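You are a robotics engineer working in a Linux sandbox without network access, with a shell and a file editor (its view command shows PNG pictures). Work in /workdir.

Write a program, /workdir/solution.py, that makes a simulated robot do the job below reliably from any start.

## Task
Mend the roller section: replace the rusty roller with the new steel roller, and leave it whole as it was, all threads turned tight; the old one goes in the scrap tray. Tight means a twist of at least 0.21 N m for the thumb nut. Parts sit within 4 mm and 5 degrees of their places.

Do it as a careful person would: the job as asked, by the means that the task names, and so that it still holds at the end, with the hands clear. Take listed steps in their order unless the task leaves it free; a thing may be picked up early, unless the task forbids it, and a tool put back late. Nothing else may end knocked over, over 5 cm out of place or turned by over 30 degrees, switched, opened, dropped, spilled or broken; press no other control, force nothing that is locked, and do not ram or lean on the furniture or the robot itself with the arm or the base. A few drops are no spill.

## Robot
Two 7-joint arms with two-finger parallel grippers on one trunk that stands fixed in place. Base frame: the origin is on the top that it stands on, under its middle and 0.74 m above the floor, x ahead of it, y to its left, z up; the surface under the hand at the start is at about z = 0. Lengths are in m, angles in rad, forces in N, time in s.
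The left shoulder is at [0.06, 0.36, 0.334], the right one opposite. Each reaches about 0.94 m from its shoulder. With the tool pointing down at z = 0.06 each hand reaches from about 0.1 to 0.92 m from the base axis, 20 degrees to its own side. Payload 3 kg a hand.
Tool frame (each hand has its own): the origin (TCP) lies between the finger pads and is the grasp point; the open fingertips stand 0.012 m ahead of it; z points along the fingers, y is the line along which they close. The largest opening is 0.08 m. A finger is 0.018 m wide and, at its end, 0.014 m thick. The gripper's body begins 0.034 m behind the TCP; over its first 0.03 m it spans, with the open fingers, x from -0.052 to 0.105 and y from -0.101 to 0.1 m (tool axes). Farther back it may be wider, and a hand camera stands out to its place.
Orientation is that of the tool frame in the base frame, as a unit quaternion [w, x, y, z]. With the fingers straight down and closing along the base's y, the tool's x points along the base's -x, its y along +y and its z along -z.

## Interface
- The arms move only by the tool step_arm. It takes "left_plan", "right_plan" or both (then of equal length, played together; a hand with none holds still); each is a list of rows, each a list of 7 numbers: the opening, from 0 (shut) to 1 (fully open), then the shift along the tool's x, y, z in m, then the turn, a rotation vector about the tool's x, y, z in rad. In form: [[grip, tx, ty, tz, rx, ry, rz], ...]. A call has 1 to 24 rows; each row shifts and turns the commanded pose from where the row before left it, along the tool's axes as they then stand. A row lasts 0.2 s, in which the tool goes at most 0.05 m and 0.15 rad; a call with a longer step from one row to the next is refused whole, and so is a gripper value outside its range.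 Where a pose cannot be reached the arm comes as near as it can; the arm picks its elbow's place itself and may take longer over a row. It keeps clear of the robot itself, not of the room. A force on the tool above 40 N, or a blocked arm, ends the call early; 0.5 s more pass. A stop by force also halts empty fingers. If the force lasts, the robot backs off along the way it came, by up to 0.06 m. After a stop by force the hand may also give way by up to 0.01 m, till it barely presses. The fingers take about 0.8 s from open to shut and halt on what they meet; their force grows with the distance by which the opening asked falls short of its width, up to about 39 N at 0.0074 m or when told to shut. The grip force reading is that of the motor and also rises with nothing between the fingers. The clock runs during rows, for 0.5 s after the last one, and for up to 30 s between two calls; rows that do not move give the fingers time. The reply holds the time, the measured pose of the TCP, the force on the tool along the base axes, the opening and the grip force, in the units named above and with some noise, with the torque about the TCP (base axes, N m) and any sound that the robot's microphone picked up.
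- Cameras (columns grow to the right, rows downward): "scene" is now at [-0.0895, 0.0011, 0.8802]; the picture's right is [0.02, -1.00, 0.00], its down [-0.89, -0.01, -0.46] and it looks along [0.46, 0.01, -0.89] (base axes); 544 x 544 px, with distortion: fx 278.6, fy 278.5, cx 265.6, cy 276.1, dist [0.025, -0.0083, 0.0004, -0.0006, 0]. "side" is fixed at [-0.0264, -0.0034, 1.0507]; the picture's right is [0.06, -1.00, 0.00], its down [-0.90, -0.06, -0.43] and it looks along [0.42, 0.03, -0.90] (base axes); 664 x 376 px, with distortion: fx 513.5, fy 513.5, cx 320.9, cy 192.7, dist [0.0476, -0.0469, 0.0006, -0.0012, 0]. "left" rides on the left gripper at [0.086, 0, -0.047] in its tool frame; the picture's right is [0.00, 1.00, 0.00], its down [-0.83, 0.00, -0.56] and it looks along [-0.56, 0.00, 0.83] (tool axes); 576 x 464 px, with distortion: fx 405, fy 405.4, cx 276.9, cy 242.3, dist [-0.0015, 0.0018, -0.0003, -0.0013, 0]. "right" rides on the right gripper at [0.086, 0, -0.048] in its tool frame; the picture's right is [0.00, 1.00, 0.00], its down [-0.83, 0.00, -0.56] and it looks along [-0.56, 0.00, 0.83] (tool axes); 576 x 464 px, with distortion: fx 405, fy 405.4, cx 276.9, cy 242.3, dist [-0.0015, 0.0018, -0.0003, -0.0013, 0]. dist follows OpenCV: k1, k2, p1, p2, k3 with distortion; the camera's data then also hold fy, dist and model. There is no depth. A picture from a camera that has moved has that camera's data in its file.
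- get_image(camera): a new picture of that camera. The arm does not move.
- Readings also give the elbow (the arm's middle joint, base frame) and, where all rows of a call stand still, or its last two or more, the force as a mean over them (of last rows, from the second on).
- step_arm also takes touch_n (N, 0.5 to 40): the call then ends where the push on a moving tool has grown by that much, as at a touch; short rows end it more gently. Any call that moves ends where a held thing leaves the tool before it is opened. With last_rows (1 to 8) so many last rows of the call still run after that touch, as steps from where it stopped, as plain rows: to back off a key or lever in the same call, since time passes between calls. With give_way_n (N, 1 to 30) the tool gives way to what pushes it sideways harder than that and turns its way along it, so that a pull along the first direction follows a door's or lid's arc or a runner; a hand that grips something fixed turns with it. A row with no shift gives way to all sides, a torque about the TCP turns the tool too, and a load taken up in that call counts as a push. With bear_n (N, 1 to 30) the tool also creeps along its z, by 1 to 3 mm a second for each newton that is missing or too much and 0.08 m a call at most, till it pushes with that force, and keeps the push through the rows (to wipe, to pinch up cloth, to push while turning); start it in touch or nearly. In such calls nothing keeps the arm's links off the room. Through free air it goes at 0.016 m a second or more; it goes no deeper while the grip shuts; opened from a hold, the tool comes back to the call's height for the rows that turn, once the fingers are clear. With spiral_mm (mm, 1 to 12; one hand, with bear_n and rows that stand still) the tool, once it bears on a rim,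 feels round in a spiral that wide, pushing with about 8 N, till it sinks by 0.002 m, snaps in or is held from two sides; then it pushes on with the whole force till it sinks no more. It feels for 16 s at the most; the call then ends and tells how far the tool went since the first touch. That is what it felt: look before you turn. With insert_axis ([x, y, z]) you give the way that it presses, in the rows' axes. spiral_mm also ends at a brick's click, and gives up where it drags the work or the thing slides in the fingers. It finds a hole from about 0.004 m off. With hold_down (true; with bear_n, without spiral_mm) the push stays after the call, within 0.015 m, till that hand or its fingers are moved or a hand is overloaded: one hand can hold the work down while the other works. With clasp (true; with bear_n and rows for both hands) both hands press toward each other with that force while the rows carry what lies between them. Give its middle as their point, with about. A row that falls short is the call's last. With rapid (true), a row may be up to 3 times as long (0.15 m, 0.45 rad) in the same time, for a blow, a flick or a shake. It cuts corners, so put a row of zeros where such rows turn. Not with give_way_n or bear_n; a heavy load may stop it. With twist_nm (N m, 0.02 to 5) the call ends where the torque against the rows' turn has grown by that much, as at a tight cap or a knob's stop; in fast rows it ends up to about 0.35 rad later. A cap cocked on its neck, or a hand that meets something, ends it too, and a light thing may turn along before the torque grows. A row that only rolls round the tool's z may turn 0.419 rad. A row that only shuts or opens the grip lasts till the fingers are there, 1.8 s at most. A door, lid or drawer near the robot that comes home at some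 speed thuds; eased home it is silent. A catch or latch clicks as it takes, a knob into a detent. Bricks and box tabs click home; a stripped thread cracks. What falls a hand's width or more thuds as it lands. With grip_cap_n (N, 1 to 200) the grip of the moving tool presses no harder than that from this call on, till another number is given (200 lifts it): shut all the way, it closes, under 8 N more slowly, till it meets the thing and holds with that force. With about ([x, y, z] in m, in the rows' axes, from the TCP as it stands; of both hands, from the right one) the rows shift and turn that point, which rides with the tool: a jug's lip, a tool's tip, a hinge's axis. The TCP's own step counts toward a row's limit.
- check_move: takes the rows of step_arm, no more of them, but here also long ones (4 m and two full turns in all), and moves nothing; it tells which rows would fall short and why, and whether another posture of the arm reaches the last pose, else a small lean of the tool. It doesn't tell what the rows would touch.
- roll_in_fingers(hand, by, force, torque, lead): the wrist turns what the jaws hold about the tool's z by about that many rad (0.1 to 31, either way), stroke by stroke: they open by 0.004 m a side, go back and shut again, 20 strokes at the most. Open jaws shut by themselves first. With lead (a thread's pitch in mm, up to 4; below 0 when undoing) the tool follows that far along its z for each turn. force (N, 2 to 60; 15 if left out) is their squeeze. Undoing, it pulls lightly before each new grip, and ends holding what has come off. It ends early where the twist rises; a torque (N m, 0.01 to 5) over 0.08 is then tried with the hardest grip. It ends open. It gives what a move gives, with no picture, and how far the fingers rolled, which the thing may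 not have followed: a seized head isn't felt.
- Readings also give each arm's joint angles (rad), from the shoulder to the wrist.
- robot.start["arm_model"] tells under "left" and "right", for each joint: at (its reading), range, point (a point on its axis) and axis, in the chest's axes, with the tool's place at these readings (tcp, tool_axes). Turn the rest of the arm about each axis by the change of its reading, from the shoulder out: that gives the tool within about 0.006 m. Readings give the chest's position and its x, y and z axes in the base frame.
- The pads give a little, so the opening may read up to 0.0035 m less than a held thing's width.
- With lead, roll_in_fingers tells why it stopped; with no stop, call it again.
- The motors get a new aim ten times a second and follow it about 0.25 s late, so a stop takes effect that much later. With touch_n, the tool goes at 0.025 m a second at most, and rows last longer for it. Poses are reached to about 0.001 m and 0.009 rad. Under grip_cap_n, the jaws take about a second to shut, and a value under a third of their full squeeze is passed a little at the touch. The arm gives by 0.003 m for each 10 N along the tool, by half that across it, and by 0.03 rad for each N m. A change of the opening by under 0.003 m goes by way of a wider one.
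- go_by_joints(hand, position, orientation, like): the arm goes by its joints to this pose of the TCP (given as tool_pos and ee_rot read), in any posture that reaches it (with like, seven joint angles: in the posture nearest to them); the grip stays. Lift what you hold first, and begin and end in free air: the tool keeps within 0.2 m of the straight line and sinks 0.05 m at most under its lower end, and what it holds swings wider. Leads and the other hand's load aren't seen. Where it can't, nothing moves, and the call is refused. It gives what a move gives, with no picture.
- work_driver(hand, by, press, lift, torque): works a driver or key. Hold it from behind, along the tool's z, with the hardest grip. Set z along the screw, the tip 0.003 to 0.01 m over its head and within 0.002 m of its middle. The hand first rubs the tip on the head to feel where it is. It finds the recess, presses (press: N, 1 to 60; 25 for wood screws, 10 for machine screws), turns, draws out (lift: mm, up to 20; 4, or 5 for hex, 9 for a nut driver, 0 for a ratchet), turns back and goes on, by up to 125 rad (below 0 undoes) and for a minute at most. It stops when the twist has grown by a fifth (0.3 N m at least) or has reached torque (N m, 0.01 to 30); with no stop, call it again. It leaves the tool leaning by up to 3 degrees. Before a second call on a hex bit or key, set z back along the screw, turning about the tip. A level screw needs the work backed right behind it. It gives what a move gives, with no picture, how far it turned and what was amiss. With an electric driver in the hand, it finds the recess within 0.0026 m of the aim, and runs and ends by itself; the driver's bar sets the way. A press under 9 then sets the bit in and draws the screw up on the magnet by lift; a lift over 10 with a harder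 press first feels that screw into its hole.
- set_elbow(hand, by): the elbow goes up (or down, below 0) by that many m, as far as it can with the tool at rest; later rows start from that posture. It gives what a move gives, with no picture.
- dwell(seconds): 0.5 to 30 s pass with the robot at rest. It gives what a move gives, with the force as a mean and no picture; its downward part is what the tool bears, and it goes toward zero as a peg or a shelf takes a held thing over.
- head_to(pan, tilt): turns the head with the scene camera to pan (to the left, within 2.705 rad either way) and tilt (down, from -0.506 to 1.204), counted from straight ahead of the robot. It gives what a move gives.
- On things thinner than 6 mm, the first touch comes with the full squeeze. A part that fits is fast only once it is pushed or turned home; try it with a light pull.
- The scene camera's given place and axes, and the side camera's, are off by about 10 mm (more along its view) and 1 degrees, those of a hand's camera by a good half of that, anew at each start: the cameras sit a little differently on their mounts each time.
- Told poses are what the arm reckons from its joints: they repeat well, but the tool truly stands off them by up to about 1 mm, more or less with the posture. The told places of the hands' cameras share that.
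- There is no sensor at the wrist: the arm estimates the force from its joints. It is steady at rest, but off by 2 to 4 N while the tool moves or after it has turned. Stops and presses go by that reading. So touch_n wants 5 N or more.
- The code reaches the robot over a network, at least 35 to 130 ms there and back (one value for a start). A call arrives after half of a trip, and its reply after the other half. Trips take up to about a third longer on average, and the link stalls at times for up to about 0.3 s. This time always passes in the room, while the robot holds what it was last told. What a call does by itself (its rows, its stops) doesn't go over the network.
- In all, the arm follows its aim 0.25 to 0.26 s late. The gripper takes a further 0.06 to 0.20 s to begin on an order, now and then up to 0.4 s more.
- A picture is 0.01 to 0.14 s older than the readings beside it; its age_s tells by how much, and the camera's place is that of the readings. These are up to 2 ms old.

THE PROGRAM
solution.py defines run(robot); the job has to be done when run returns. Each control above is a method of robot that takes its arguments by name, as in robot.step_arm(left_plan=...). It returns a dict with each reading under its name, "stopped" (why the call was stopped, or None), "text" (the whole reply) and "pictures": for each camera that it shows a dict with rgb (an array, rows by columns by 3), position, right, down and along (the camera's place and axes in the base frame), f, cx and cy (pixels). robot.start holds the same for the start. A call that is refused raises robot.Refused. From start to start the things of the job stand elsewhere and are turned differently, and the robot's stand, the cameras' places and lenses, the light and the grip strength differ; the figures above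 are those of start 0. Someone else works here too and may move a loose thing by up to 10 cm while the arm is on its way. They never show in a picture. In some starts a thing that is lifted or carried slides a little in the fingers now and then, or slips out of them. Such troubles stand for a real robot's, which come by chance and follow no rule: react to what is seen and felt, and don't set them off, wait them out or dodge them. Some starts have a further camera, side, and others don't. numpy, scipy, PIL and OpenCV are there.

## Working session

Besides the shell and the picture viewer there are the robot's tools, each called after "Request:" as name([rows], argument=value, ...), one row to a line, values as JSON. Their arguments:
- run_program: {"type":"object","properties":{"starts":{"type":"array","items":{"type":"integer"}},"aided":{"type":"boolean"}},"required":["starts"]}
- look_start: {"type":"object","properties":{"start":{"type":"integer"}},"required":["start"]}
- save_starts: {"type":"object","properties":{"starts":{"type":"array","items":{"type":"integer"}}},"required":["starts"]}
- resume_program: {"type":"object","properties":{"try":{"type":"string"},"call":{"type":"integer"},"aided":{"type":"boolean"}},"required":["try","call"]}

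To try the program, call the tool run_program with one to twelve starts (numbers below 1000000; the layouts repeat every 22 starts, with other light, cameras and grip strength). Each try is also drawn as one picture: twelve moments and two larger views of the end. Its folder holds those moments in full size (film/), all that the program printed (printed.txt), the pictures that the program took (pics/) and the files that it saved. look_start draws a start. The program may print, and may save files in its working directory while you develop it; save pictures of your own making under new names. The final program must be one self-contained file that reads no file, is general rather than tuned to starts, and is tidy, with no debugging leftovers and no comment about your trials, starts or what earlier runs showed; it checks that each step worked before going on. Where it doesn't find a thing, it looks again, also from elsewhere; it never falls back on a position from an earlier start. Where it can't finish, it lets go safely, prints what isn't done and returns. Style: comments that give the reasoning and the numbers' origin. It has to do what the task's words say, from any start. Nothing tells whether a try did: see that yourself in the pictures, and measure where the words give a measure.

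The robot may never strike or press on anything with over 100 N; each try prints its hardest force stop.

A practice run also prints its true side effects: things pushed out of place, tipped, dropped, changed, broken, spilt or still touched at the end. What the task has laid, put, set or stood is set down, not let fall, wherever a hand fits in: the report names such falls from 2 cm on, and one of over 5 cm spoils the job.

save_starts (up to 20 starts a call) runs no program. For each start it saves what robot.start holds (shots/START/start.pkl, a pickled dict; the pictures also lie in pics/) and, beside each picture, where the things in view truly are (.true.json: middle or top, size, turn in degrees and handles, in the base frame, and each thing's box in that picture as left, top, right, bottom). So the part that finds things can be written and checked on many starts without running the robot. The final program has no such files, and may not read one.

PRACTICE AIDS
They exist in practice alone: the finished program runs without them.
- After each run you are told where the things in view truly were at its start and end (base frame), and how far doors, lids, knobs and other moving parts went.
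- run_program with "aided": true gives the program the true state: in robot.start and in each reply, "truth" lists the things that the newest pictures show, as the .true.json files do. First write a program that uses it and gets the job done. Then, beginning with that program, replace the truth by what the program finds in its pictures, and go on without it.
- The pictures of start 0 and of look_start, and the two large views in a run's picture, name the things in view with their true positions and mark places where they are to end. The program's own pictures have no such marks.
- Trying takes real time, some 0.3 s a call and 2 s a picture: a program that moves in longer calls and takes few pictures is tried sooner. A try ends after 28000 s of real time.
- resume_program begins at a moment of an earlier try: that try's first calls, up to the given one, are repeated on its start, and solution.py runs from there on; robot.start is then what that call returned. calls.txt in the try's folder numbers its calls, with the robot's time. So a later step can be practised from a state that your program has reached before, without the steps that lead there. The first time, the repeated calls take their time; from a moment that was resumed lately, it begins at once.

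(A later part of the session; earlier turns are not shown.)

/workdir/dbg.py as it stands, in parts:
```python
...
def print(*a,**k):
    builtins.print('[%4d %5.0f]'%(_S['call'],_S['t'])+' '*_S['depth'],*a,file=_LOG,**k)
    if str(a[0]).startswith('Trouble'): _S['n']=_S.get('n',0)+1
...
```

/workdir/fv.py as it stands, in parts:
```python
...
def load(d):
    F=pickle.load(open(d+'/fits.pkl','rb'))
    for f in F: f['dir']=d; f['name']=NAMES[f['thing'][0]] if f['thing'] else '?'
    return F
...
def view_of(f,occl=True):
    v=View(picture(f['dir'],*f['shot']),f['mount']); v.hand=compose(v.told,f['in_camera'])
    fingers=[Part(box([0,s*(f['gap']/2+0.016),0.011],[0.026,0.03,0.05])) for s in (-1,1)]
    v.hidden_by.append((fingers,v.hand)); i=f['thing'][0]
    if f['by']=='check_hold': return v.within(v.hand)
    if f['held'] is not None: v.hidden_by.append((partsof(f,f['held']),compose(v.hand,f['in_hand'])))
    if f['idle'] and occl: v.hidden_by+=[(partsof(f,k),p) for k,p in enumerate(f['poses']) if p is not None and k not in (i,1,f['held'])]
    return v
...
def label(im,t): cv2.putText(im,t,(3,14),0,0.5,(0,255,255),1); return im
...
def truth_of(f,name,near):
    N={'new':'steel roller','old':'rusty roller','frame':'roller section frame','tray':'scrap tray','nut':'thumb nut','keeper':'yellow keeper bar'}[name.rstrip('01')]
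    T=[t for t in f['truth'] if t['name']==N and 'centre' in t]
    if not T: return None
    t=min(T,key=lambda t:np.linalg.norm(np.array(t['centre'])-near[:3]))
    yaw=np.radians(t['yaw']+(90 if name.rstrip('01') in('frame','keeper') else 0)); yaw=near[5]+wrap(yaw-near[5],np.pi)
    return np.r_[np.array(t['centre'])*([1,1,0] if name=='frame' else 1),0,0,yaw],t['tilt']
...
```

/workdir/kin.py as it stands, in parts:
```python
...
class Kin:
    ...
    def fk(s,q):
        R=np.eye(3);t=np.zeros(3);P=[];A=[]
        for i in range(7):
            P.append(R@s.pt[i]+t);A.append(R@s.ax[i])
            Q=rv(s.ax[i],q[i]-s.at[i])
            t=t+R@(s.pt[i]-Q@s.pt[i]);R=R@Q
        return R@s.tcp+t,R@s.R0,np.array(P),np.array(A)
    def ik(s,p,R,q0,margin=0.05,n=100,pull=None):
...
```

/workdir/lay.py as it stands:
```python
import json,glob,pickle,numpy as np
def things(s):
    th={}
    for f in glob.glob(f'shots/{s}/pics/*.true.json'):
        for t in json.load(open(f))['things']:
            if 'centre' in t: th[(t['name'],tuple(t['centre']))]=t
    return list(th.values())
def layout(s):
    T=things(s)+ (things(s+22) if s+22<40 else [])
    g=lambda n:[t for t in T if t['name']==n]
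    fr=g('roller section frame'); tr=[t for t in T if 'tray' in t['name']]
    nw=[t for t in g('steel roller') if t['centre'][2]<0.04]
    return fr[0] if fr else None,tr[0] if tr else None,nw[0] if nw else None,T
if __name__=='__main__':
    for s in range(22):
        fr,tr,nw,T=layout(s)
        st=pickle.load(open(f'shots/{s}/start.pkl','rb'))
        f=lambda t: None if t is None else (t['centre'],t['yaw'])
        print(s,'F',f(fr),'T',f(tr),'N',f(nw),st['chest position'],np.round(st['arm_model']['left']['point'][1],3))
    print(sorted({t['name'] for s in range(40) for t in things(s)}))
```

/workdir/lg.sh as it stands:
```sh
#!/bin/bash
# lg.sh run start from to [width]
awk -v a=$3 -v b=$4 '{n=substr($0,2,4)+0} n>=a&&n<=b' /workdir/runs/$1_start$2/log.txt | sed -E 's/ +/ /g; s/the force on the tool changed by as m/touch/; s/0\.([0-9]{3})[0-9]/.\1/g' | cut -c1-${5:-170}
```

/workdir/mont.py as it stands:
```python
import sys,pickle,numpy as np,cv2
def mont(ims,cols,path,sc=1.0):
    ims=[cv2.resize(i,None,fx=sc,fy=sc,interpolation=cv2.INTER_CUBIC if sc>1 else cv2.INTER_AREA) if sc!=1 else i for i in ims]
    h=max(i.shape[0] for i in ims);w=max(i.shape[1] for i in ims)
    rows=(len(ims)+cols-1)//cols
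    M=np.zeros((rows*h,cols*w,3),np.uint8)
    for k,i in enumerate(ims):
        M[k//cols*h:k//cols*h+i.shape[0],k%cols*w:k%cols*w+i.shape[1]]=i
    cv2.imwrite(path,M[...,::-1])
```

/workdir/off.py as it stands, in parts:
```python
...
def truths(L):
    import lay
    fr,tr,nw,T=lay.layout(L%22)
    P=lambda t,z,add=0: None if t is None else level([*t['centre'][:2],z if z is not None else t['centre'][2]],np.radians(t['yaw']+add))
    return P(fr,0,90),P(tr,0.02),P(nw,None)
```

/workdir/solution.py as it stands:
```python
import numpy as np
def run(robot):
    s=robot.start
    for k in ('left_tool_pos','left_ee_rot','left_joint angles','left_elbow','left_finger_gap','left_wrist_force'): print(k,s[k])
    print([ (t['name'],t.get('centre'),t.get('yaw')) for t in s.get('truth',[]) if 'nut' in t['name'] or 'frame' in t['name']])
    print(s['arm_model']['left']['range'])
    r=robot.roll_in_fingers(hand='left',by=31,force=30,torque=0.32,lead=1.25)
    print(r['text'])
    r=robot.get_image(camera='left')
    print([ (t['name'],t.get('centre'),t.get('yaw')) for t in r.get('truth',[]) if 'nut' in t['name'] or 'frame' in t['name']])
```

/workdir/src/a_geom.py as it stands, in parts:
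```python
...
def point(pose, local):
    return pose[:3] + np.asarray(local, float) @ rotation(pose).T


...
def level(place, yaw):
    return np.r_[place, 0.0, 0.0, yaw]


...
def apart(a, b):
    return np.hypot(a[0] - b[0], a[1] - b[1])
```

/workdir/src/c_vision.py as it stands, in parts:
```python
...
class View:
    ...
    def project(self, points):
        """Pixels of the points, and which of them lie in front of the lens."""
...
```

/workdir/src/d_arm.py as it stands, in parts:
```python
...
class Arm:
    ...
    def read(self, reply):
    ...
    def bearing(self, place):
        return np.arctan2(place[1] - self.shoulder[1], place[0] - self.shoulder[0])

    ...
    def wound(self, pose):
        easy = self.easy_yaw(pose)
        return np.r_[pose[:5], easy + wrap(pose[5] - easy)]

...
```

```bash
cd /workdir; ./lg.sh 020 136 395 470 200 | grep -v unreach | grep -v wary | cut -c1-200 | head -40; echo ...143; ./lg.sh 020 143 440 472 170 | grep -v unreach
```

```text
[ 397 865] measure new roller 0.51 [ .383 -.270 0.115 -0. -.007 1.3228] d [ 2.5 -11.3 15.7 -0. 0.4 -1.8] ERR [ 70.3 -406.2 70. ] -23.2 tilt 0 | 0:45/64 1:0/15 2:57/64 3:3/12 4:9/24 5:1/3
[ 397 865] best_fit new roller 0.64 [ .401 -.197 .115 0. -.008 1.3245] ERR [ 14.8 -344.2 70.5] -23.1 tilt 0
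[ 401 875] best_fit new roller 0.57 [ .256 .428 .024 -0. -.000 2.1604] ERR [ 0.8 0.8 -3.4] -0.2 tilt 0
[ 401 875] best_fit new roller 0.15 [ .227 .397 .083 -0. .003 2.2468] ERR [-28.9 -30.3 55.1] 4.7 tilt 0
[ 407 884] measure new roller 0.59 [ .256 0.429 .024 -0. -0.008 2.1629] d [-0. 0.2 -0.5 -0. -7.7 2.4] ERR [ 0.7 1. -3.9] -0.1 tilt 0 | 0:36/37 1:7/8 2:33/37 3:8/8 4:2/4 5:7/12
[ 407 884] best_fit new roller 0.59 [ .256 .429 .023 -0. -.009 2.1641] ERR [ 0.8 1.1 -4.1] -0.0 tilt 0
[ 413 892] measure new roller 0.57 [ .256 .429 .023 -0. -.012 2.1656] d [ 0. 0.2 -0.3 -0. -4.8 2.7] ERR [ 0.8 1.2 -4.2] 0.1 tilt 0 | 0:36/37 1:7/8 2:31/37 3:8/8 4:2/4 5:6/12
[ 413 892] best_fit new roller 0.57 [ .256 .429 .024 -0. -.009 2.1648] ERR [ 0.7 1.1 -3.9] 0.0 tilt 0
[ 424 922] best_fit new roller 0.70 [ .254 .428 .024 0. -.001 2.1656] ERR [-1.9 0.7 -3.4] 0.1 tilt 0
[ 424 922] best_fit new roller 0.42 [.275 .413 .066 0. .003 2.1621] ERR [ 19.7 -14.7 38.1] -0.1 tilt 0
[ 438 955] measure new roller 0.56 [ .256 .428 .024 0. -0.006 2.1649] d [ 2.7 0.1 -0.3 -0. -4.3 -0.7] ERR [ 0.8 0.8 -3.6] 0.0 tilt 0 | 0:35/37 1:7/8 2:29/37 3:8/8 4:2/4 5:7/12
[ 438 955] best_fit new roller 0.56 [ .256 .428 .024 -0. -0.006 2.1651] ERR [ 0.8 0.8 -3.7] 0.0 tilt 0
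[ 444 963] measure new roller 0.59 [ .256 .429 .023 0. -.009 2.1659] d [-0.1 0.3 -0.4 0. -3.9 1. ] ERR [ 0.7 1.1 -4.1] 0.1 tilt 0 | 0:36/37 1:7/8 2:32/37 3:8/8 4:2/4 5:7/12
[ 444 963] best_fit new roller 0.59 [ .256 0.429 .024 -0. -.007 2.1653] ERR [ 0.7 1. -3.9] 0.1 tilt 0
[ 447 972] best_fit new roller 0.29 [ .239 .405 0.03 -0. -.008 2.1627] ERR [-16.2 -22.6 2. ] -0.1 tilt 0
[ 447 972] best_fit new roller 0.72 [ .194 0.081 .098 0. -.006 1.7205] ERR [ 29.2 -32. 53.1] -0.4 tilt 0
[ 450 982] measure new roller 0.51 [ .192 .095 .084 0. -.009 1.7152] d [ -1.5 14.7 -13.5 0. -2.4 -5.3] ERR [ 27.8 -17.3 39.6] -0.7 tilt 0 | 0:50/58 1:0/10 2:49/59 3:3/14 4:0/4 5:4/21
[ 450 982] best_fit new roller 0.67 [ .190 .112 .085 -0. -.010 1.7147] ERR [25.5 -0.4 40.2] -0.8 tilt 0
[ 453 991] measure new roller 0.00 [ .182 .106 .085 -0. -.035 1.7273] d [ -7.6 -5.9 0.5 0. -25.5 12.6] ERR [17.9 -6.4 40.7] -0.0 tilt 0 | 0:27/74 2:62/73 3:5/36 5:6/39
[ 453 991] Trouble: the new roller is no longer where it was.
[ 453 991] recover right
[ 455 993] put_on new roller right
[ 459 1000] measure new roller 0.72 [ .184 .124 .127 -0. .003 1.716 ] d [-6.1 11.8 42.2 -0. 14. 1.3] ERR [19.4 11.4 82.3] -0.7 tilt 0 | 0:65/73 1:16/22 2:55/73 3:3/11 4:6/8
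[ 459 1000] best_fit new roller 0.72 [.165 0.15 .077 0. .005 1.7158] ERR [ 0.6 37. 32.9] -0.7 tilt 0
[ 462 1010] measure new roller 0.44 [.178 .155 .076 0. .004 1.7186] d [12.8 5.3 -1.6 0. -0.5 2.8] ERR [13.4 42.2 31.3] -0.5 tilt 0 | 0:52/64 1:0/11 2:48/65 3:2/15 4:0/4 5:1/24
[ 462 1010] best_fit new roller 0.73 [ .187 .092 .076 -0. -.005 1.7151] ERR [ 22.6 -20.7 31.2] -0.7 tilt 0
[ 465 1020] best_fit new roller 0.50 [ .236 .112 .018 0. -.005 1.7206] ERR [ 71.7 -0.7 -26.4] -0.4 tilt 0
[ 465 1020] best_fit new roller 0.52 [ .287 .138 .069 -0. -.008 1.7289] ERR [-25.6 2.5 24.5] 0.1 tilt 0
[ 465 1020] overview right
...143
[ 452 758] best_fit rusty roller 0.59 [ .335 .325 .028 0. -.001 2.2277] ERR [ 71.4 777.8 4.9] 37.6 tilt 0
[ 452 758] best_fit rusty roller 0.58 [ .335 .294 .076 -0. -.005 2.2306] ERR [ 71.7 746.6 52.7] 37.8 tilt 0
[ 465 794] measure rusty roller 0.41 [ .339 .333 .058 -0. .002 2.2235] d [ 4. 8.1 29.3 -0. 4.3 -4.1] ERR [ 75.4 785.9 34.2] 37.4 tilt 0 | 0:31/67 1:2/10 2:57/68 3:0/19 5:
[ 465 794] best_fit rusty roller 0.58 [ 0.35 .322 .046 -0. .002 2.2237] ERR [ 86. 774.8 22.8] 37.4 tilt 0
[ 468 802] measure rusty roller 0.45 [ .349 .323 .066 -0. -.014 2.2257] d [ -0.3 1. 20. 0. -16.8 2. ] ERR [ 85.8 775.9 42.9] 37.5 tilt 0 | 0:39/67 1:2/10 2:58/67 3:1/18 5
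[ 468 802] best_fit rusty roller 0.59 [ .357 .314 .063 -0. .006 2.2222] ERR [ 93.5 766.3 39.9] 37.3 tilt 0
[ 471 811] measure rusty roller 0.32 [.346 0.288 .066 0. .003 2.239 ] d [ 10.9 -6.7 -10.4 0. 9. 8.4] ERR [ 82.5 740. 42.3] 38.3 tilt 0 | 0:42/61 1:3/10 2:5/61 4:0/3
[ 471 811] best_fit rusty roller 0.69 [ .370 .286 .066 -0. -.014 2.2278] ERR [106.1 738.9 42.6] 37.6 tilt 0
[ 471 811] Trouble: the rusty roller does not lie in the tray.
[ 471 811] recover left
```

```bash
cd /workdir; ./lg.sh 020 143 255 330 200 | grep -v unreach | grep -v wary | head -30; echo ...136; ./lg.sh 020 136 0 110 200 | grep -v unreach | grep -v wary| grep -i "new\|tray"; ./lg.sh 020 136 320 380 200 | grep -v unreach | grep -v wary | head -20
```

```text
[ 256 532] check_hold keeper True 0.95 [-7.7 -0.5 -7.5 0.1 8.8 3.6] ERR [-0. -0.7 -0.8] 0.1 tilt 0 | 0:181/186 4:20/23
[ 256 532] park left
[ 256 532] free_spots keeper [ 0.4 0.32 -.909] room 0.063
[ 267 560] stop: touch z .014 F [1.1, 0.0, -1.5] grip .021 44.7
[ 268 561] stop: touch z .013 F [-0.8, 0.3, 3.0] grip .021 45.1
[ 273 568] measure keeper 1.00 [ .400 .320 0.006 -.008 -.005 -.915] d [ 0.6 0.2 -0.2 -8.8 -9.9 -0.6] ERR [ 0.2 -0.9 -1. ] -0.4 tilt 0 | 0:193/194 2:9/9 4:8/8 6:8/8
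[ 273 568] scrap rusty roller left
[ 277 574] measure rusty roller 1.00 [ .271 -.140 .044 .000 -.005 1.4583] d [ 0.2 -0.2 -0.2 -0. -5.4 1. ] ERR [-0.1 -1.2 -0.4] 0.6 tilt 0 | 0:69/69 1:14/14 2:68/68 3:14/14
[ 280 579] measure rusty roller 1.00 [ .271 -.139 .045 .000 -.003 1.4549] d [-0.2 0.7 0.6 -0. 2.3 -3.4] ERR [-0.3 -0.5 0.2] 0.4 tilt 0 | 0:64/64 1:35/35 2:63/63 4:5/5
[ 294 591] grasp rusty roller [ .277 -.089 .050 .005 .000 -1.684 ] hold 0.05 gap .039 F 44.6
[ 302 599] check_hold rusty roller True 0.98 [50.3 -0.4 -6.1 0. 1. -2.5] ERR [-0.3 -0.2 0.5] 0.4 tilt 0 | 0:46/46 2:46/46 3:51/52 5:70/73
[ 303 599] measure scrap tray 0.78 [ .263 -.467 .019 .000 .000 1.5747] d [-0.7 -0.2 -0.5 0.1 0.5 6.9] ERR [-0.3 -2.4 -0.6] 0.2 tilt 0 | 0:106/136
[ 306 606] stop: touch z .030 F [-0.8, 0.4, -2.8] grip .039 44.9
[ 307 608] stop: touch z .030 F [-0.3, -0.5, -3.0] grip .039 45.3
...136
[ 11 23] head_matches scrap tray [ 0.25 -0.22 1.54] ; [ 0.25 -0.13 1.6 ] 
[ 11 23] head_matches new roller 
[ 68 174] measure scrap tray 1.00 [ .264 -.215 .019 -.000 .000 1.5682] d [14.2 8.4 -0.2 -0.1 0.9 23.3] ERR [-0.8 -0.6 -0.2] -0.2 tilt 0 | 0:221/222
[ 71 177] measure new roller 0.51 [.349 .004 .016 0. 0.071 .096] d [-0.7 4.2 -3.2 0. 71. 96.5] ERR [ 36.3 -131.8 -28.2] 86.5 tilt 0 | 0:0/29 1:0/3 2:53/53
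[ 71 177] best_fit new roller 0.39 [ .357 -.096 .024 -0. -.001 1.5676] ERR [ 44.5 -232.9 -20.6] -9.2 tilt 0
[ 74 186] measure new roller 0.00 [ .347 -.000 .013 0. .072 .095] d [-2. -4.4 -3.1 0. 1.6 -1.4] ERR [ 34.3 -136.2 -31.3] 86.4 tilt 0 | 0:7/28 1:1/1 2:51/51
[ 74 186] best_fit new roller 0.35 [ .356 -.117 .018 0. -.006 1.5756] ERR [ 43.8 -253.7 -26.8] -8.7 tilt 0
[ 77 195] best_fit new roller 0.50 [ .196 -.195 .018 0. .001 1.5654] ERR [ 31.4 -308.1 -26.3] -9.3 tilt 0
[ 77 195] best_fit new roller 0.74 [ .355 .133 .071 -0. .005 1.72 ] ERR [-31.7 -13.2 26.5] -0.5 tilt 0
[ 80 206] measure new roller 0.51 [.356 .126 .063 0. .013 1.7175] d [ 1.1 -7.2 -8.1 0. 8. -2.5] ERR [-30.6 -20.5 18.4] -0.6 tilt 0 | 0:53/61 1:1/13 2:47/64 3:5/12 4:2/10 5:0/9
[ 80 206] best_fit new roller 0.65 [ .272 .152 .067 -0. -.000 1.7229] ERR [-40.8 16.4 22.2] -0.3 tilt 0
[ 84 223] measure new roller 0.63 [.276 .154 .063 0. 0.006 1.724 ] d [ 4.2 1.8 -3.7 0. 6.3 1.1] ERR [-36.7 18.3 18.5] -0.2 tilt 0 | 0:54/58 1:3/8 2:55/58 3:0/16 4:1/1 5:8/25
[ 84 223] best_fit new roller 0.91 [.282 .117 0.064 0. .017 1.7248] ERR [-30.9 -18.9 19. ] -0.2 tilt 0
[ 329 698] check_hold rusty roller True 0.91 [ 35.2 -0.1 -3.1 0. -19.1 0.4] ERR [-0.4 -0.5 1.2] -0.4 tilt 0 | 0:43/43 2:39/45 3:55/55 5:66/77
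[ 330 698] measure scrap tray 0.78 [ .264 -.214 .019 -.000 .000 1.5697] d [ 0.5 1.3 -0.1 0.1 0. 1.6] ERR [-0.3 0.8 -0.3] -0.1 tilt 0 | 0:123/157
[ 333 706] stop: touch z .028 F [-1.3, -1.3, -3.4] grip .039 41.6
[ 334 707] stop: touch z .028 F [0.6, 1.1, -3.9] grip .039 41.4
[ 347 735] measure rusty roller 0.94 [ .263 -.214 .024 -0. .001 1.5663] d [-1.1 -0.5 -1.1 -0. 6. 0.8] ERR [-0.4 -0.9 0.1] -0.3 tilt 0 | 0:66/66 1:12/13 2:63/66 3:12/13 4:8/10 5:9/10
[ 347 735] put_on new roller left
[ 359 765] measure new roller 0.37 [.284 0.117 .063 0. .012 1.7149] d [ 2.4 -0.1 -0.1 0. -5.4 -9.9] ERR [-28.5 -19. 18.9] -0.7 tilt 0 | 0:31/67 1:1/13 2:55/66 3:2/14 4:0/10 5:1/11
[ 359 765] best_fit new roller 0.53 [ .349 .138 .061 -0. -.014 1.7135] ERR [36.9 2.2 16.2] -0.8 tilt 0
[ 362 772] measure new roller 0.58 [ .351 .139 .055 -0. -0.001 1.7176] d [ 1.7 0.9 -5.4 -0. 13.4 4.1] ERR [-35.5 -7.9 10.7] -0.6 tilt 0 | 0:33/33 1:0/13 2:66/66 3:0/13 4:3/10 5:2/10
[ 362 772] best_fit new roller 0.52 [ .314 .110 .067 -0. .001 1.717 ] ERR [ 1.6 -25.6 22.3] -0.6 tilt 0
[ 365 780] best_fit new roller 0.54 [ .233 .115 .020 -0. -0.004 1.7202] ERR [ 68.8 2.1 -24.5] -0.4 tilt 0
[ 365 780] best_fit new roller 0.57 [ .335 .134 .081 0. -.012 1.7227] ERR [22.3 -1.9 36.2] -0.3 tilt 0
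[ 368 788] measure new roller 0.00 [ .329 .133 .086 0. -.008 1.7225] d [-6. -1. 5.2 0. 4.1 -0.2] ERR [16.3 -2.9 41.4] -0.3 tilt 0 | 0:21/69 1:0/14 2:65/68 3:0/14 4:0/11 5:0/11
[ 368 788] best_fit new roller 0.48 [.335 .150 .082 0. .003 1.7126] ERR [22.6 14.8 37.3] -0.9 tilt 0
[ 368 788] overview right
[ 375 806] head_matches new roller [ 0.43 -0.26 1.32] ERR [ 41. -402. -25.] -23.3 tilt 0 ; [ 0.44 -0.2 1.32] ERR [ 56. -348. -25.] -23.3 tilt 0
```

```bash
cd /workdir; cat off.py t23.py; python3 t23.py 020_start136 020_start143 020_start140 020_start135 2>&1 | tail
```

```text
"""offline Job on a logged head picture"""
from fv import *
class FakeRobot:
    class Refused(Exception): pass
    def __init__(s,L): s.start=pickle.load(open(f'/workdir/shots/{L%22}/start.pkl','rb'))
def head_pic(d):
    calls=[int(l.split()[0]) for l in open(d+'/calls.txt') if 'get_image' in l]
    return picture(d,calls[0],'scene')
def job_for(d):
    L=int(d.split('start')[-1]); r=FakeRobot(L); job=Job(r); pic=head_pic(d)
    r.head_to=lambda **k:None; r.get_image=lambda camera:{'pictures':{'scene':pic}}
    return job,job.overview(),L
def truths(L):
    import lay
    fr,tr,nw,T=lay.layout(L%22)
    P=lambda t,z,add=0: None if t is None else level([*t['centre'][:2],z if z is not None else t['centre'][2]],np.radians(t['yaw']+add))
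    return P(fr,0,90),P(tr,0.02),P(nw,None)
from off import *
ims=[]
for d in sys.argv[1:]:
    d='runs/'+d; job,view,L=job_for(d); fr,tr,nw=truths(L); out=d
    for th,t in ((job.frame,fr),(job.tray,tr),(job.new,nw)):
        m=job.head_matches(view,th); th.pose=m[0]
        if t is not None: out+=' %s rank %s'%(th.name[:5],[k for k,p in enumerate(m) if apart(p,t)<0.05][:1])
    print(out)
    job.map_clutter(view); job.frame.pose=fr
    S=400; px=lambda p:(int(330-p[1]*S),int(370-p[0]*S)); im=np.full((400,660,3),255,np.uint8)
    for tree,c in ((job.low_clutter,(200,200,200)),(job.tall_clutter,(120,120,120))):
        for p in tree.data: cv2.circle(im,px(p),1,c,-1)
    for th in (job.frame,job.tray,job.new):
        c=point(th.pose,np.array([[1,1,0],[1,-1,0],[-1,-1,0],[-1,1,0]])*th.size/2); cv2.polylines(im,[np.array([px(p) for p in c])],True,(0,0,255))
    job.old.seat=job.new.seat=level([-0.0375,0,AXLE_Z],np.pi/2)
    for th in (job.old,*job.keepers,*job.nuts): th.pose=compose(fr,th.seat)
    for k in (0,1):
      for th in (job.nuts[k],job.keepers[k]):
        arm=job.arm=job.arms_for(th.pose)[0]; yaw=arm.easy_yaw(th.pose)+2.4 if th.round else arm.facing(th.pose)
        arm.pose=level(at_height(th.pose,CARRY)[:3],yaw); job.held=th; job.in_hand=level([0,0,-th.above],0)
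        sp=job.free_spots(th); hands=[job.hand_for(s) for s in sp]
        plans=[[arm.wound(at_height(h,CARRY)),arm.wound(h)] for h in hands]
        kk=np.argsort([0.001*i+job.risk(p).max() for i,p in enumerate(plans)])[0]
        way=job.ways(plans[kk][0])[0]; col=(255,0,0) if arm.side=='left' else (0,160,0)
        cv2.polylines(im,[np.array([px(p) for p in [arm.pose]+way])],False,col); th.pose=sp[kk]; job.held=None
        if th.round:
            for s in sp: cv2.circle(im,px(s),2,col,-1)
            cv2.circle(im,px(th.pose),6,col,1); print('  nut',arm.side,kk,th.pose.round(2)[[0,1]],'z',way[2][2],'room %.3f'%job.room_along(way))
        else: cv2.line(im,*[px(p) for p in point(th.pose,th.spine()[[0,-1]])],(230,180,0),4)
    ims.append(label(im,d))
cv2.imwrite('v/a.png',np.vstack([np.hstack(ims[k:k+2]) for k in range(0,len(ims),2)])[...,::-1])
Traceback (most recent call last):
  File "/workdir/t23.py", line 6, in <module>
    m=job.head_matches(view,th); th.pose=m[0]
                                         ~^^^
IndexError: list index out of range
```

```bash
cd /workdir; ./lg.sh 020 143 308 400 200 | awk '/unreach/{n++; if(n>4) next} {print}' | grep -v wary | head -24; echo; ./lg.sh 020 140 0 215 150 | grep -v unreach | grep -v wary | tail -16
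```

```text
[ 310 610] unreachable left [ 0.179 -0.368 0.32 0. 0. -0.779]
[ 311 610] unreachable left [ 0.179 -0.368 0.32 0. 0. -0.779]
[ 312 610] unreachable left [ 0.179 -0.368 0.32 0. 0. -0.779]
[ 313 610] unreachable left [ 0.263 -0.333 0.32 0. 0. -1.565]
[ 381 610] overview left
[ 388 629] head_matches rusty roller [ 0.31 -0.4 1.58] ERR [50. 50. -4.] 0.3 tilt 0 ; [ 0.31 -0.42 1.58] ERR [50. 35. -4.] 0.3 tilt 0
[ 398 652] best_fit rusty roller 0.66 [ .302 -.494 0.036 -0. -0.001 1.5768] ERR [ 38.9 -42.1 12. ] 0.3 tilt 0
[ 398 652] best_fit rusty roller 0.57 [ .284 -0.454 .075 -0. -.005 1.5761] ERR [20.9 -2. 51.5] 0.3 tilt 0

[ 103 244] measure thumb nut 0.88 [ .323 -.107 .072 .000 .000 0.23 ] d [-0.2 0.4 0.5 3.9 0.9 0. ] ERR [0.2 0.9 0.3] 0.0 tilt 0 | 0:53/64 1:16/16
[ 117 256] grasp thumb nut [ .322 -.107 .080 -0.002 .003 -1.0634] hold 0.0 gap .028 F 45.1
[ 117 256] unscrew thumb nut left
[ 148 332] park left
[ 148 332] free_spots thumb nut [ 0.4 -0.25 .559] room 0.075
[ 152 342] stop: touch z .017 F [-0.1, 0.3, -0.1] grip .028 44.7
[ 153 344] stop: touch z .017 F [0.5, -0.2, -0.3] grip .028 45.1
[ 158 350] measure thumb nut 0.96 [ .400 -.250 .007 -.002 -.000 .559] d [ 0.7 -0. -1.6 -3.4 -2.5 -0. ] ERR [ 0.1 0.5 -0.8] 0.0 tilt 0 | 0:41/44 1:12/1
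[ 158 350] take_off thumb nut left
[ 161 354] measure thumb nut 0.73 [ .272 .114 .072 -.000 -0.001 0.23 ] d [-0.4 -0.1 0.5 0.1 -0.5 0. ] ERR [ 0.4 -0.7 0.4] 0.0 tilt 0 | 0:14/22 1:6/8
[ 161 354] best_fit thumb nut 0.69 [ .271 .113 .074 .000 -.000 -0. ] ERR [-0.4 -1.5 2.1] 0.0 tilt 0
[ 166 367] measure thumb nut 0.98 [ .272 .114 .072 -.000 0.003 0.23 ] d [ 0.1 0.1 -0. -0.5 4.1 -0. ] ERR [ 0.5 -0.6 0.4] 0.0 tilt 0 | 0:62/64 1:16/16
[ 178 387] grasp thumb nut [ .272 .114 0.081 .007 -.001 1.4986] hold 0.0 gap .028 F 45.1
[ 178 387] unscrew thumb nut left
[ 209 469] park left
[ 209 469] free_spots thumb nut [0.4 0.545 1.5416] room 0.075
```

```bash
cd /workdir; cat > x1.py <<'EOF'

def run(robot):
    np.set_printoptions(precision=3,suppress=True,linewidth=200)
    a=Arm(robot,'left'); a.opening=0
    print(a.pose,a.joints,robot.start['left_elbow'])
    def chk(way):
        rows=a.rows([a.wound(p) for p in way],1.0,2.0)
        t=robot.check_move(left_plan=np.array(rows).tolist())['text']; print(len(rows),t[:420].replace('\n',' | '))
    g=level([0.26,0.18,0.115],a.pose[5])
    chk([g]); chk([g,level([0.4,0.3,0.115],a.pose[5])]); chk([level([0.3,0.05,0.115],a.pose[5])])
    r=robot.set_elbow(hand='left',by=0.2); a.read(r); print(r['stopped'],a.pose,a.joints,r['left_elbow'])
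    chk([g])
    like=a.joints.copy(); like[0]=-a.sign*a.bearing(a.pose); like[2]=0; like[4]=0; like[6]=a.sign*(a.pose[5]-a.bearing(a.pose))
    try:
        r=robot.go_by_joints(hand='left',position=r['left_tool_pos'],orientation=r['left_ee_rot'],like=like.tolist()); a.read(r); print(r['t'],r['stopped'],a.pose,a.joints,r['left_elbow'])
    except robot.Refused as e: print(e)
    chk([g]); chk([g,level([0.4,0.3,0.115],a.pose[5])])
EOF
cat src/[a-e]*.py x1.py > solution.py; sed -n 205,211p runs/020_start140/calls.txt
```

```text
205 461.8 s step_arm
206 465.4 s step_arm
207 466.9 s step_arm
208 468.4 s step_arm
209 469.2 s step_arm
210 470.1 s check_move
211 470.1 s check_move
```

Request:
resume_program(try="020_start140", call=209, aided=false)

```text
start 140: the program crashed; ended at 469 s after 0 calls; force stops 0; side effects: rs nut0 is still touched; picture: runs/022_start140/film.png
truly, at the start (base frame, m): roller section frame middle [0.298, 0.003, 0.039], turned -77.0 degrees; steel roller middle [0.188, -0.022, 0.045], turned -77.0 degrees; steel roller middle [0.402, 0.345, 0.02], turned 93.0 degrees; steel roller middle [0.334, 0.012, 0.045], turned -77.0 degrees; steel roller middle [0.408, 0.029, 0.045], turned -77.0 degrees; yellow keeper bar middle [0.272, 0.115, 0.057], turned -77.0 degrees; yellow keeper bar middle [0.323, -0.108, 0.057], turned -77.0 degrees; thumb nut middle [0.272, 0.115, 0.072], turned -77.0 degrees; thumb nut middle [0.323, -0.108, 0.072], turned -77.0 degrees; rusty roller middle [0.261, -0.005, 0.045], turned -77.0 degrees; scrap tray top [0.265, -0.365, 0.004], turned -90.0 degrees; tool box lid middle [0.689, 0.42, 0.167], turned to -0.0 degrees (shut 0.0, open 105.0); leaflet middle [0.66, -0.107,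 0.133], turned -94.0 degrees; tool box middle [0.69, 0.42, 0.062], turned -92.0 degrees; safety goggles middle [0.68, -0.57, 0.037], turned -65.0 degrees; scrap tray middle [0.265, -0.365, 0.02], turned -90.0 degrees
truly, at the end (base frame, m): roller section frame middle [0.298, 0.004, 0.039], turned -77.0 degrees; steel roller middle [0.188, -0.022, 0.045], turned -77.0 degrees; steel roller middle [0.402, 0.345, 0.02], turned 93.0 degrees; steel roller middle [0.334, 0.012, 0.045], turned -77.0 degrees; steel roller middle [0.407, 0.029, 0.045], turned -77.0 degrees; yellow keeper bar middle [0.272, 0.115, 0.057], turned -77.0 degrees; yellow keeper bar middle [0.323, -0.107, 0.057], turned -77.0 degrees; thumb nut middle [0.273, 0.114, 0.106], turned 151.0 degrees; thumb nut middle [0.4, -0.251, 0.008], turned -67.0 degrees; rusty roller middle [0.261, -0.005, 0.045], turned -77.0 degrees; scrap tray top [0.265, -0.365, 0.004], turned -90.0 degrees; roller cradle middle [0.25, 0.26, 0.01], turned -90.0 degrees; leaflet middle [0.66, -0.107, 0.133], turned -94.0 degrees
truly, parts that move: tool box lid turns from 0 (shut) to 105 (open) degrees: -0 at the start, -0 to -0 on the way, -0 at the end
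Traceback (most recent call last):
  File "solution.py", line 679, in run
    a=Arm(robot,'left'); a.opening=0
  File "solution.py", line 483, in __init__
    self.in_camera = compose(inverse(View(robot.start['pictures'][side], self.mount).told), self.pose)
                                          ~~~~~~~~~~~~~~~~~~~~~~~^^^^^^
KeyError: 'left'
```

```bash
cd /workdir; cat > prep.py <<'EOF'

def prep(robot):
    np.set_printoptions(precision=3,suppress=True,linewidth=200)
    pics={}
    for s in ('left','right'):
        r=robot.get_image(camera=s); pics.update(r['pictures'])
    robot.start=dict(robot.start); robot.start.update({k:v for k,v in r.items() if k!='arm_model'}); robot.start['pictures']=pics
EOF
sed -i 's/    np.set_printoptions.*/    prep(robot)/' x1.py; cat src/[a-e]*.py prep.py x1.py > solution.py
```

```text
(no output)
```

Request:
resume_program(try="020_start140", call=209, aided=false)

```text
start 140: the program ran to its end; ended at 471 s after 10 calls; force stops 0; side effects: rs nut0 is still touched; picture: runs/023_start140/film.png
truly, at the start (base frame, m): roller section frame middle [0.298, 0.003, 0.039], turned -77.0 degrees; steel roller middle [0.188, -0.022, 0.045], turned -77.0 degrees; steel roller middle [0.402, 0.345, 0.02], turned 93.0 degrees; steel roller middle [0.334, 0.012, 0.045], turned -77.0 degrees; steel roller middle [0.408, 0.029, 0.045], turned -77.0 degrees; yellow keeper bar middle [0.272, 0.115, 0.057], turned -77.0 degrees; yellow keeper bar middle [0.323, -0.108, 0.057], turned -77.0 degrees; thumb nut middle [0.272, 0.115, 0.072], turned -77.0 degrees; thumb nut middle [0.323, -0.108, 0.072], turned -77.0 degrees; rusty roller middle [0.261, -0.005, 0.045], turned -77.0 degrees; scrap tray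 top [0.265, -0.365, 0.004], turned -90.0 degrees; tool box lid middle [0.689, 0.42, 0.167], turned to -0.0 degrees (shut 0.0, open 105.0); leaflet middle [0.66, -0.107, 0.133], turned -94.0 degrees; tool box middle [0.69, 0.42, 0.062], turned -92.0 degrees; safety goggles middle [0.68, -0.57, 0.037], turned -65.0 degrees; scrap tray middle [0.265, -0.365, 0.02], turned -90.0 degrees
truly, at the end (base frame, m): roller section frame middle [0.298, 0.004, 0.039], turned -77.0 degrees; steel roller middle [0.188, -0.022, 0.045], turned -77.0 degrees; steel roller middle [0.402, 0.345, 0.02], turned 93.0 degrees; steel roller middle [0.334, 0.012, 0.045], turned -77.0 degrees; steel roller middle [0.407, 0.029, 0.045], turned -77.0 degrees; yellow keeper bar middle [0.272, 0.115, 0.057], turned -77.0 degrees; yellow keeper bar middle [0.323, -0.107, 0.057], turned -77.0 degrees; thumb nut middle [0.273, 0.114, 0.106], turned 151.0 degrees; thumb nut middle [0.4, -0.251, 0.008], turned -67.0 degrees; rusty roller middle [0.261, -0.005, 0.045], turned -77.0 degrees; scrap tray top [0.265, -0.365, 0.004], turned -90.0 degrees; roller cradle middle [0.25, 0.26, 0.01], turned -90.0 degrees; leaflet middle [0.66, -0.107, 0.133], turned -94.0 degrees
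truly, parts that move: tool box lid turns from 0 (shut) to 105 (open) degrees: -0 at the start, -0 to -0 on the way, -0 at the end
[ 0.273  0.115  0.115 -0.003 -0.001  0.756] [-1.635  0.192  2.381  2.95  -0.394  0.353  1.881] [0.1168, 0.3661, 0.656]
1 left hand would fall short: row 1 (row 1: joint 4, 7 at its end (1 is at the shoulder); short by 0.017 m and 0.0 rad; another posture of the arm reaches the last pose)
2 left hand would fall short: row 1, 2 (row 1: joint 4, 7 at its end (1 is at the shoulder); short by 0.017 m and 0.0 rad; another posture of the arm reaches the last pose)
1 every row is in reach
None [ 0.273  0.115  0.115 -0.003 -0.001  0.756] [-1.635  0.192  2.381  2.95  -0.396  0.354  1.881] [0.1168, 0.3661, 0.656]
1 left hand would fall short: row 1 (row 1: joint 4, 7 at its end (1 is at the shoulder); short by 0.017 m and 0.0 rad; another posture of the arm reaches the last pose)
it found no way there; nothing moved
1 left hand would fall short: row 1 (row 1: joint 4, 7 at its end (1 is at the shoulder); short by 0.017 m and 0.0 rad; another posture of the arm reaches the last pose)
2 left hand would fall short: row 1, 2 (row 1: joint 4, 7 at its end (1 is at the shoulder); short by 0.017 m and 0.0 rad; another posture of the arm reaches the last pose)
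```

```bash
cd /workdir; cat kin.py | head -40; cat > t25.py <<'EOF'
from off import *
import lay
for L in range(22):
    fr,tr,nw=truths(L); out='%2d F %s'%(L,fr[[0,1,5]].round(2))
    for s in STUDS:
        p=point(fr,s); out+='  stud L %.2f R %.2f'%(apart(p,[.06,.36]),apart(p,[.06,-.36]))
    for n,t in (('T',tr),('N',nw)):
        if t is not None: out+='  %s %s L %.2f R %.2f'%(n,t[:2].round(2),apart(t,[.06,.36]),apart(t,[.06,-.36]))
    print(out)
EOF
python3 t25.py
```

```text
import numpy as np, pickle
from scipy.spatial.transform import Rotation as Rot
def rv(a,t):
    K=np.array([[0,-a[2],a[1]],[a[2],0,-a[0]],[-a[1],a[0],0]])
    return np.eye(3)+np.sin(t)*K+(1-np.cos(t))*K@K
class Kin:
    def __init__(s,start,side):
        m=start['arm_model'][side]
        c=np.array(start['chest position'])
        s.at=np.array(m['at']); s.rng=np.array(m['range'])
        s.pt=np.array(m['point'])+c; s.ax=np.array(m['axis']); s.ax/=np.linalg.norm(s.ax,axis=1)[:,None]
        s.tcp=np.array(m['tcp'])+c; s.R0=np.array(m['tool_axes']).T
    def fk(s,q):
        R=np.eye(3);t=np.zeros(3);P=[];A=[]
        for i in range(7):
            P.append(R@s.pt[i]+t);A.append(R@s.ax[i])
            Q=rv(s.ax[i],q[i]-s.at[i])
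            t=t+R@(s.pt[i]-Q@s.pt[i]);R=R@Q
        return R@s.tcp+t,R@s.R0,np.array(P),np.array(A)
    def ik(s,p,R,q0,margin=0.05,n=100,pull=None):
        q=np.array(q0,float)
        lo,hi=s.rng[:,0]+margin,s.rng[:,1]-margin
        for k in range(n):
            t,Q,P,A=s.fk(q)
            e=np.r_[p-t,0.3*Rot.from_matrix(R@Q.T).as_rotvec()]
            if np.linalg.norm(e)<2e-4: return q,0
            J=np.vstack([np.cross(A,t-P).T,0.3*A.T])
            free=np.ones(7)
            for _ in range(3):
                Jf=J*free
                d=Jf.T@np.linalg.solve(Jf@Jf.T+1e-4*np.eye(6),e)
                bad=((q<=lo)&(d<0))|((q>=hi)&(d>0))
                if not bad.any():break
                free[bad]=0
            d*=min(1,0.4/np.abs(d).max())
            q=np.clip(q+d,lo,hi)
        return q,np.linalg.norm(e)
 0 F [0.35 0.01 0.17]  stud L 0.56 R 0.41  stud L 0.36 R 0.56  T [ 0.26 -0.32] L 0.71 R 0.21  N [0.27 0.34] L 0.21 R 0.74
 1 F [ 0.28 -0.04 -0.07]  stud L 0.55 R 0.30  stud L 0.36 R 0.49  T [ 0.26 -0.36] L 0.75 R 0.21  N [0.2  0.29] L 0.16 R 0.67
 2 F [ 0.22 -0.02  0.1 ]  stud L 0.53 R 0.28  stud L 0.31 R 0.47  T [ 0.26 -0.36] L 0.75 R 0.21  N [0.34 0.3 ] L 0.29 R 0.71
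 3 F [0.28 0.08 0.1 ]  stud L 0.45 R 0.41  stud L 0.27 R 0.60  T [ 0.31 -0.14] L 0.56 R 0.33  N [0.36 0.39] L 0.30 R 0.80
 4 F [0.28 0.13 0.16]  stud L 0.41 R 0.44  stud L 0.23 R 0.63  N [0.26 0.43] L 0.21 R 0.81
 5 F [ 0.38  0.06 -0.21]  stud L 0.51 R 0.43  stud L 0.40 R 0.63  T [ 0.26 -0.26] L 0.66 R 0.23  N [0.32 0.35] L 0.26 R 0.76
 6 F [ 0.34 -0.01  0.02]  stud L 0.56 R 0.37  stud L 0.38 R 0.54  T [ 0.26 -0.36] L 0.75 R 0.21  N [0.24 0.27] L 0.21 R 0.65
 7 F [ 0.27 -0.05  0.21]  stud L 0.57 R 0.30  stud L 0.35 R 0.46  T [ 0.26 -0.36] L 0.75 R 0.21  N [0.33 0.28] L 0.28 R 0.69
 8 F [0.3  0.   0.23]  stud L 0.54 R 0.36  stud L 0.32 R 0.52  T [ 0.26 -0.36] L 0.75 R 0.21  N [0.4  0.34] L 0.34 R 0.78
 9 F [0.28 0.08 0.07]  stud L 0.45 R 0.40  stud L 0.27 R 0.59  T [ 0.26 -0.26] L 0.66 R 0.23  N [0.35 0.38] L 0.29 R 0.80
10 F [0.28 0.04 0.  ]  stud L 0.49 R 0.36  stud L 0.30 R 0.56  T [ 0.26 -0.26] L 0.66 R 0.23  N [0.39 0.33] L 0.33 R 0.76
11 F [ 0.31 -0.14 -0.12]  stud L 0.66 R 0.26  stud L 0.47 R 0.42  T [ 0.26 -0.46] L 0.85 R 0.23  N [0.18 0.14] L 0.25 R 0.51
12 F [0.31 0.15 0.17]  stud L 0.42 R 0.48  stud L 0.25 R 0.66  T [ 0.26 -0.16] L 0.56 R 0.28  N [0.42 0.46] L 0.37 R 0.89
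13 F [0.36 0.07 0.03]  stud L 0.51 R 0.44  stud L 0.35 R 0.62  N [0.22 0.33] L 0.16 R 0.71
14 F [ 0.38 -0.    0.  ]  stud L 0.57 R 0.40  stud L 0.40 R 0.57  T [ 0.26 -0.36] L 0.75 R 0.21  N [0.2  0.28] L 0.16 R 0.66
15 F [ 0.34 -0.13  0.02]  stud L 0.66 R 0.30  stud L 0.46 R 0.44  T [ 0.26 -0.46] L 0.85 R 0.23  N [0.17 0.18] L 0.22 R 0.55
16 F [0.25 0.04 0.02]  stud L 0.48 R 0.34  stud L 0.28 R 0.54  T [ 0.26 -0.26] L 0.66 R 0.23  N [0.42 0.26] L 0.37 R 0.71
17 F [ 0.28 -0.13  0.03]  stud L 0.65 R 0.25  stud L 0.44 R 0.40  T [ 0.26 -0.46] L 0.85 R 0.23  N [0.16 0.14] L 0.24 R 0.51
18 F [ 0.32 -0.03 -0.09]  stud L 0.56 R 0.33  stud L 0.38 R 0.52  T [ 0.26 -0.36] L 0.75 R 0.21  N [0.26 0.29] L 0.22 R 0.68
19 F [0.23 0.06 0.09]  stud L 0.45 R 0.36  stud L 0.24 R 0.56  N [0.46 0.36] L 0.40 R 0.82
20 F [ 0.34  0.07 -0.07]  stud L 0.49 R 0.42  stud L 0.34 R 0.61  N [0.4  0.34] L 0.34 R 0.78
21 F [ 0.39 -0.03 -0.02]  stud L 0.60 R 0.40  stud L 0.43 R 0.56  T [ 0.26 -0.36] L 0.75 R 0.21  N [0.14 0.16] L 0.21 R 0.53
```

```bash
cd /workdir; cat > t26.py <<'EOF'
from fv import *
ims=[]
for d,call in (('020_start144',593),('020_start144',622),('020_start144',583),('020_start144',580),('020_start135',204),('020_start135',201),('020_start134',210),('020_start144',562)):
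    F=[f for f in load('runs/'+d) if f['shot'][0]==call and f['name'].startswith('nut')]
    f=max(F,key=lambda f:f['out'][2]); v=view_of(f); tr,tilt=truth_of(f,f['name'],f['out'][0])
    im=cv2.resize(v.rgb.astype(np.uint8),None,fx=2,fy=2,interpolation=cv2.INTER_CUBIC); crop=150
    c=np.clip((v.project(tr[None,:3])[0][0]*2).astype(int),crop,np.array(im.shape[1::-1])-crop); im=im[c[1]-crop:c[1]+crop,c[0]-crop:c[0]+crop].copy()
    ims.append(label(im,d[4:]+' %d tilt %d'%(call,tilt)))
cv2.imwrite('v/a.png',np.vstack([np.hstack(ims[:4]),np.hstack(ims[4:])])[...,::-1])
EOF
python3 t26.py
```

```text
(no output)
```

View /workdir/v/a.png

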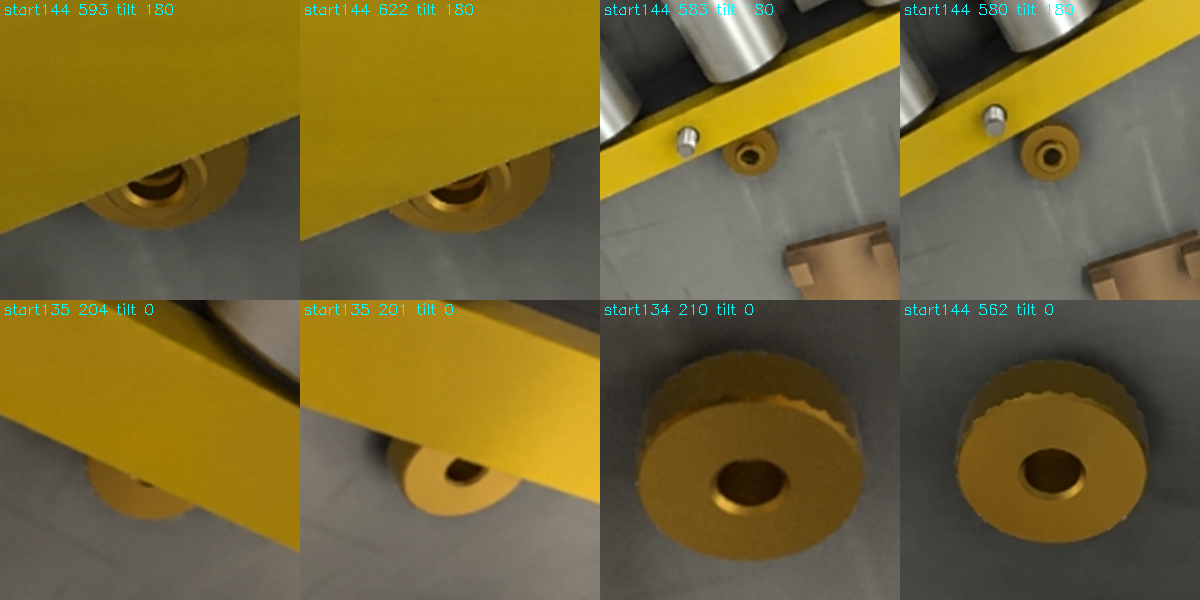

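```bash
cd /workdir; cp -r src src_v3; cat > t27.py <<'EOF'
from kin import *
np.set_printoptions(precision=2,suppress=True,linewidth=200)
st=pickle.load(open('shots/0/start.pkl','rb'))
K=Kin(st,'left'); KR=Kin(st,'right')
F=np.array([-1.2,-0.35,0,2.15,0,1.34,-0.785])
print('folded',K.fk(F)[0],KR.fk(F)[0])
rng=np.random.default_rng(0)
for p in ([0.4,0.1,0.42],[0.45,0.1,0.42],[0.35,0.1,0.42]):
  for a in (45,135,-45,-135):
    a=np.radians(a); z=np.array([0,-1.,0]); x=np.array([np.cos(a),0,np.sin(a)]); R=np.c_[x,np.cross(z,x),z]
    sols=[]
    for k in range(30):
        q,e=K.ik(np.array(p),R,np.array([0,-0.2,0,2.2,0,1.3,-0.8])+rng.normal(size=7)*[.5,.3,.5,.3,1.2,.6,1])
        if e==0:
            m=np.minimum(q-K.rng[:,0],K.rng[:,1]-q).min(); t,Q,P,A=K.fk(q); s=np.linalg.svd(np.vstack([np.cross(A,t-P).T,0.3*A.T]))[1][-1]
            sols.append((np.linalg.norm(q-[0,-0.35,0,2.15,0,1.34,-0.785]),m,s,q,P[3],P[5]))
    for d,m,s,q,e,w in sorted(sols,key=lambda s:s[0])[:1]: print(p,round(np.degrees(a)),'d %.2f margin %.2f sv %.3f'%(d,m,s),q,'elbow',e,'wrist',w,'| right',KR.fk(q)[0],KR.fk(q)[1][:,0],KR.fk(q)[1][:,2])
EOF
python3 t27.py
```

```text
folded [0.22 0.78 0.45] [ 0.22 -0.78  0.45]
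[0.4, 0.1, 0.42] 45 d 3.04 margin 0.31 sv 0.142 [ 0.26 -0.48 -0.06  2.73  1.68  1.39  1.67] elbow [-0.01  0.38  0.65] wrist [0.33 0.31 0.48] | right [ 0.4  -0.1   0.42] [ 0.71 -0.    0.71] [ 0.  1. -0.]
[0.4, 0.1, 0.42] 135 d 2.01 margin 0.31 sv 0.141 [ 0.29 -0.48 -0.08  2.73  1.68  1.38  0.1 ] elbow [-0.01  0.39  0.65] wrist [0.33 0.31 0.48] | right [ 0.4  -0.1   0.42] [-0.71  0.    0.71] [0. 1. 0.]
[0.4, 0.1, 0.42] -45 d 2.89 margin 0.31 sv 0.143 [ 0.17 -0.48  0.02  2.73  1.7   1.43 -3.04] elbow [-0.01  0.37  0.65] wrist [0.33 0.31 0.48] | right [ 0.4  -0.1   0.42] [ 0.71 -0.   -0.71] [0. 1. 0.]
[0.4, 0.1, 0.42] -135 d 1.94 margin 0.30 sv 0.143 [ 0.14 -0.48  0.04  2.73  1.7   1.44 -1.47] elbow [-0.01  0.37  0.65] wrist [0.33 0.31 0.48] | right [ 0.4  -0.1   0.42] [-0.71  0.   -0.71] [0. 1. 0.]
[0.45, 0.1, 0.42] 45 d 3.00 margin 0.43 sv 0.151 [ 0.28 -0.32 -0.11  2.58  1.66  1.41  1.65] elbow [0.04 0.37 0.66] wrist [0.38 0.31 0.48] | right [ 0.45 -0.1   0.42] [ 0.71 -0.    0.71] [ 0.  1. -0.]
[0.45, 0.1, 0.42] 135 d 1.95 margin 0.45 sv 0.154 [ 0.19 -0.32 -0.02  2.58  1.67  1.44  0.08] elbow [0.04 0.37 0.66] wrist [0.38 0.31 0.48] | right [ 0.45 -0.1   0.42] [-0.71  0.    0.71] [0. 1. 0.]
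[0.45, 0.1, 0.42] -45 d 2.86 margin 0.45 sv 0.154 [ 0.17 -0.32 -0.01  2.58  1.67  1.44 -3.06] elbow [0.04 0.36 0.66] wrist [0.38 0.31 0.48] | right [ 0.45 -0.1   0.42] [ 0.71 -0.   -0.71] [0. 1. 0.]
[0.45, 0.1, 0.42] -135 d 1.88 margin 0.45 sv 0.152 [ 0.23 -0.32 -0.07  2.58  1.67  1.43 -1.49] elbow [0.04 0.37 0.66] wrist [0.38 0.31 0.48] | right [ 0.45 -0.1   0.42] [-0.71  0.   -0.71] [0. 1. 0.]
[0.35, 0.1, 0.42] 45 d 3.13 margin 0.16 sv 0.127 [ 0.36 -0.68 -0.1   2.87  1.68  1.31  1.7 ] elbow [-0.06  0.42  0.63] wrist [0.28 0.31 0.47] | right [ 0.35 -0.1   0.42] [ 0.71 -0.    0.71] [0. 1. 0.]
[0.35, 0.1, 0.42] 135 d 2.11 margin 0.16 sv 0.127 [ 0.36 -0.68 -0.11  2.87  1.68  1.31  0.13] elbow [-0.06  0.42  0.63] wrist [0.28 0.31 0.47] | right [ 0.35 -0.1   0.42] [-0.71  0.    0.71] [0. 1. 0.]
[0.35, 0.1, 0.42] -45 d 2.92 margin 0.16 sv 0.127 [ 0.25 -0.67 -0.01  2.87  1.71  1.37 -3.  ] elbow [-0.07  0.39  0.63] wrist [0.28 0.31 0.47] | right [ 0.35 -0.1   0.42] [ 0.71 -0.   -0.71] [0. 1. 0.]
[0.35, 0.1, 0.42] -135 d 2.01 margin 0.16 sv 0.127 [ 0.3  -0.68 -0.06  2.87  1.7   1.34 -1.43] elbow [-0.07  0.4   0.63] wrist [0.28 0.31 0.47] | right [ 0.35 -0.1   0.42] [-0.71  0.   -0.71] [0. 1. 0.]/workdir/kin.py:35: RuntimeWarning: divide by zero encountered in scalar divide
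  d*=min(1,0.4/np.abs(d).max())
```

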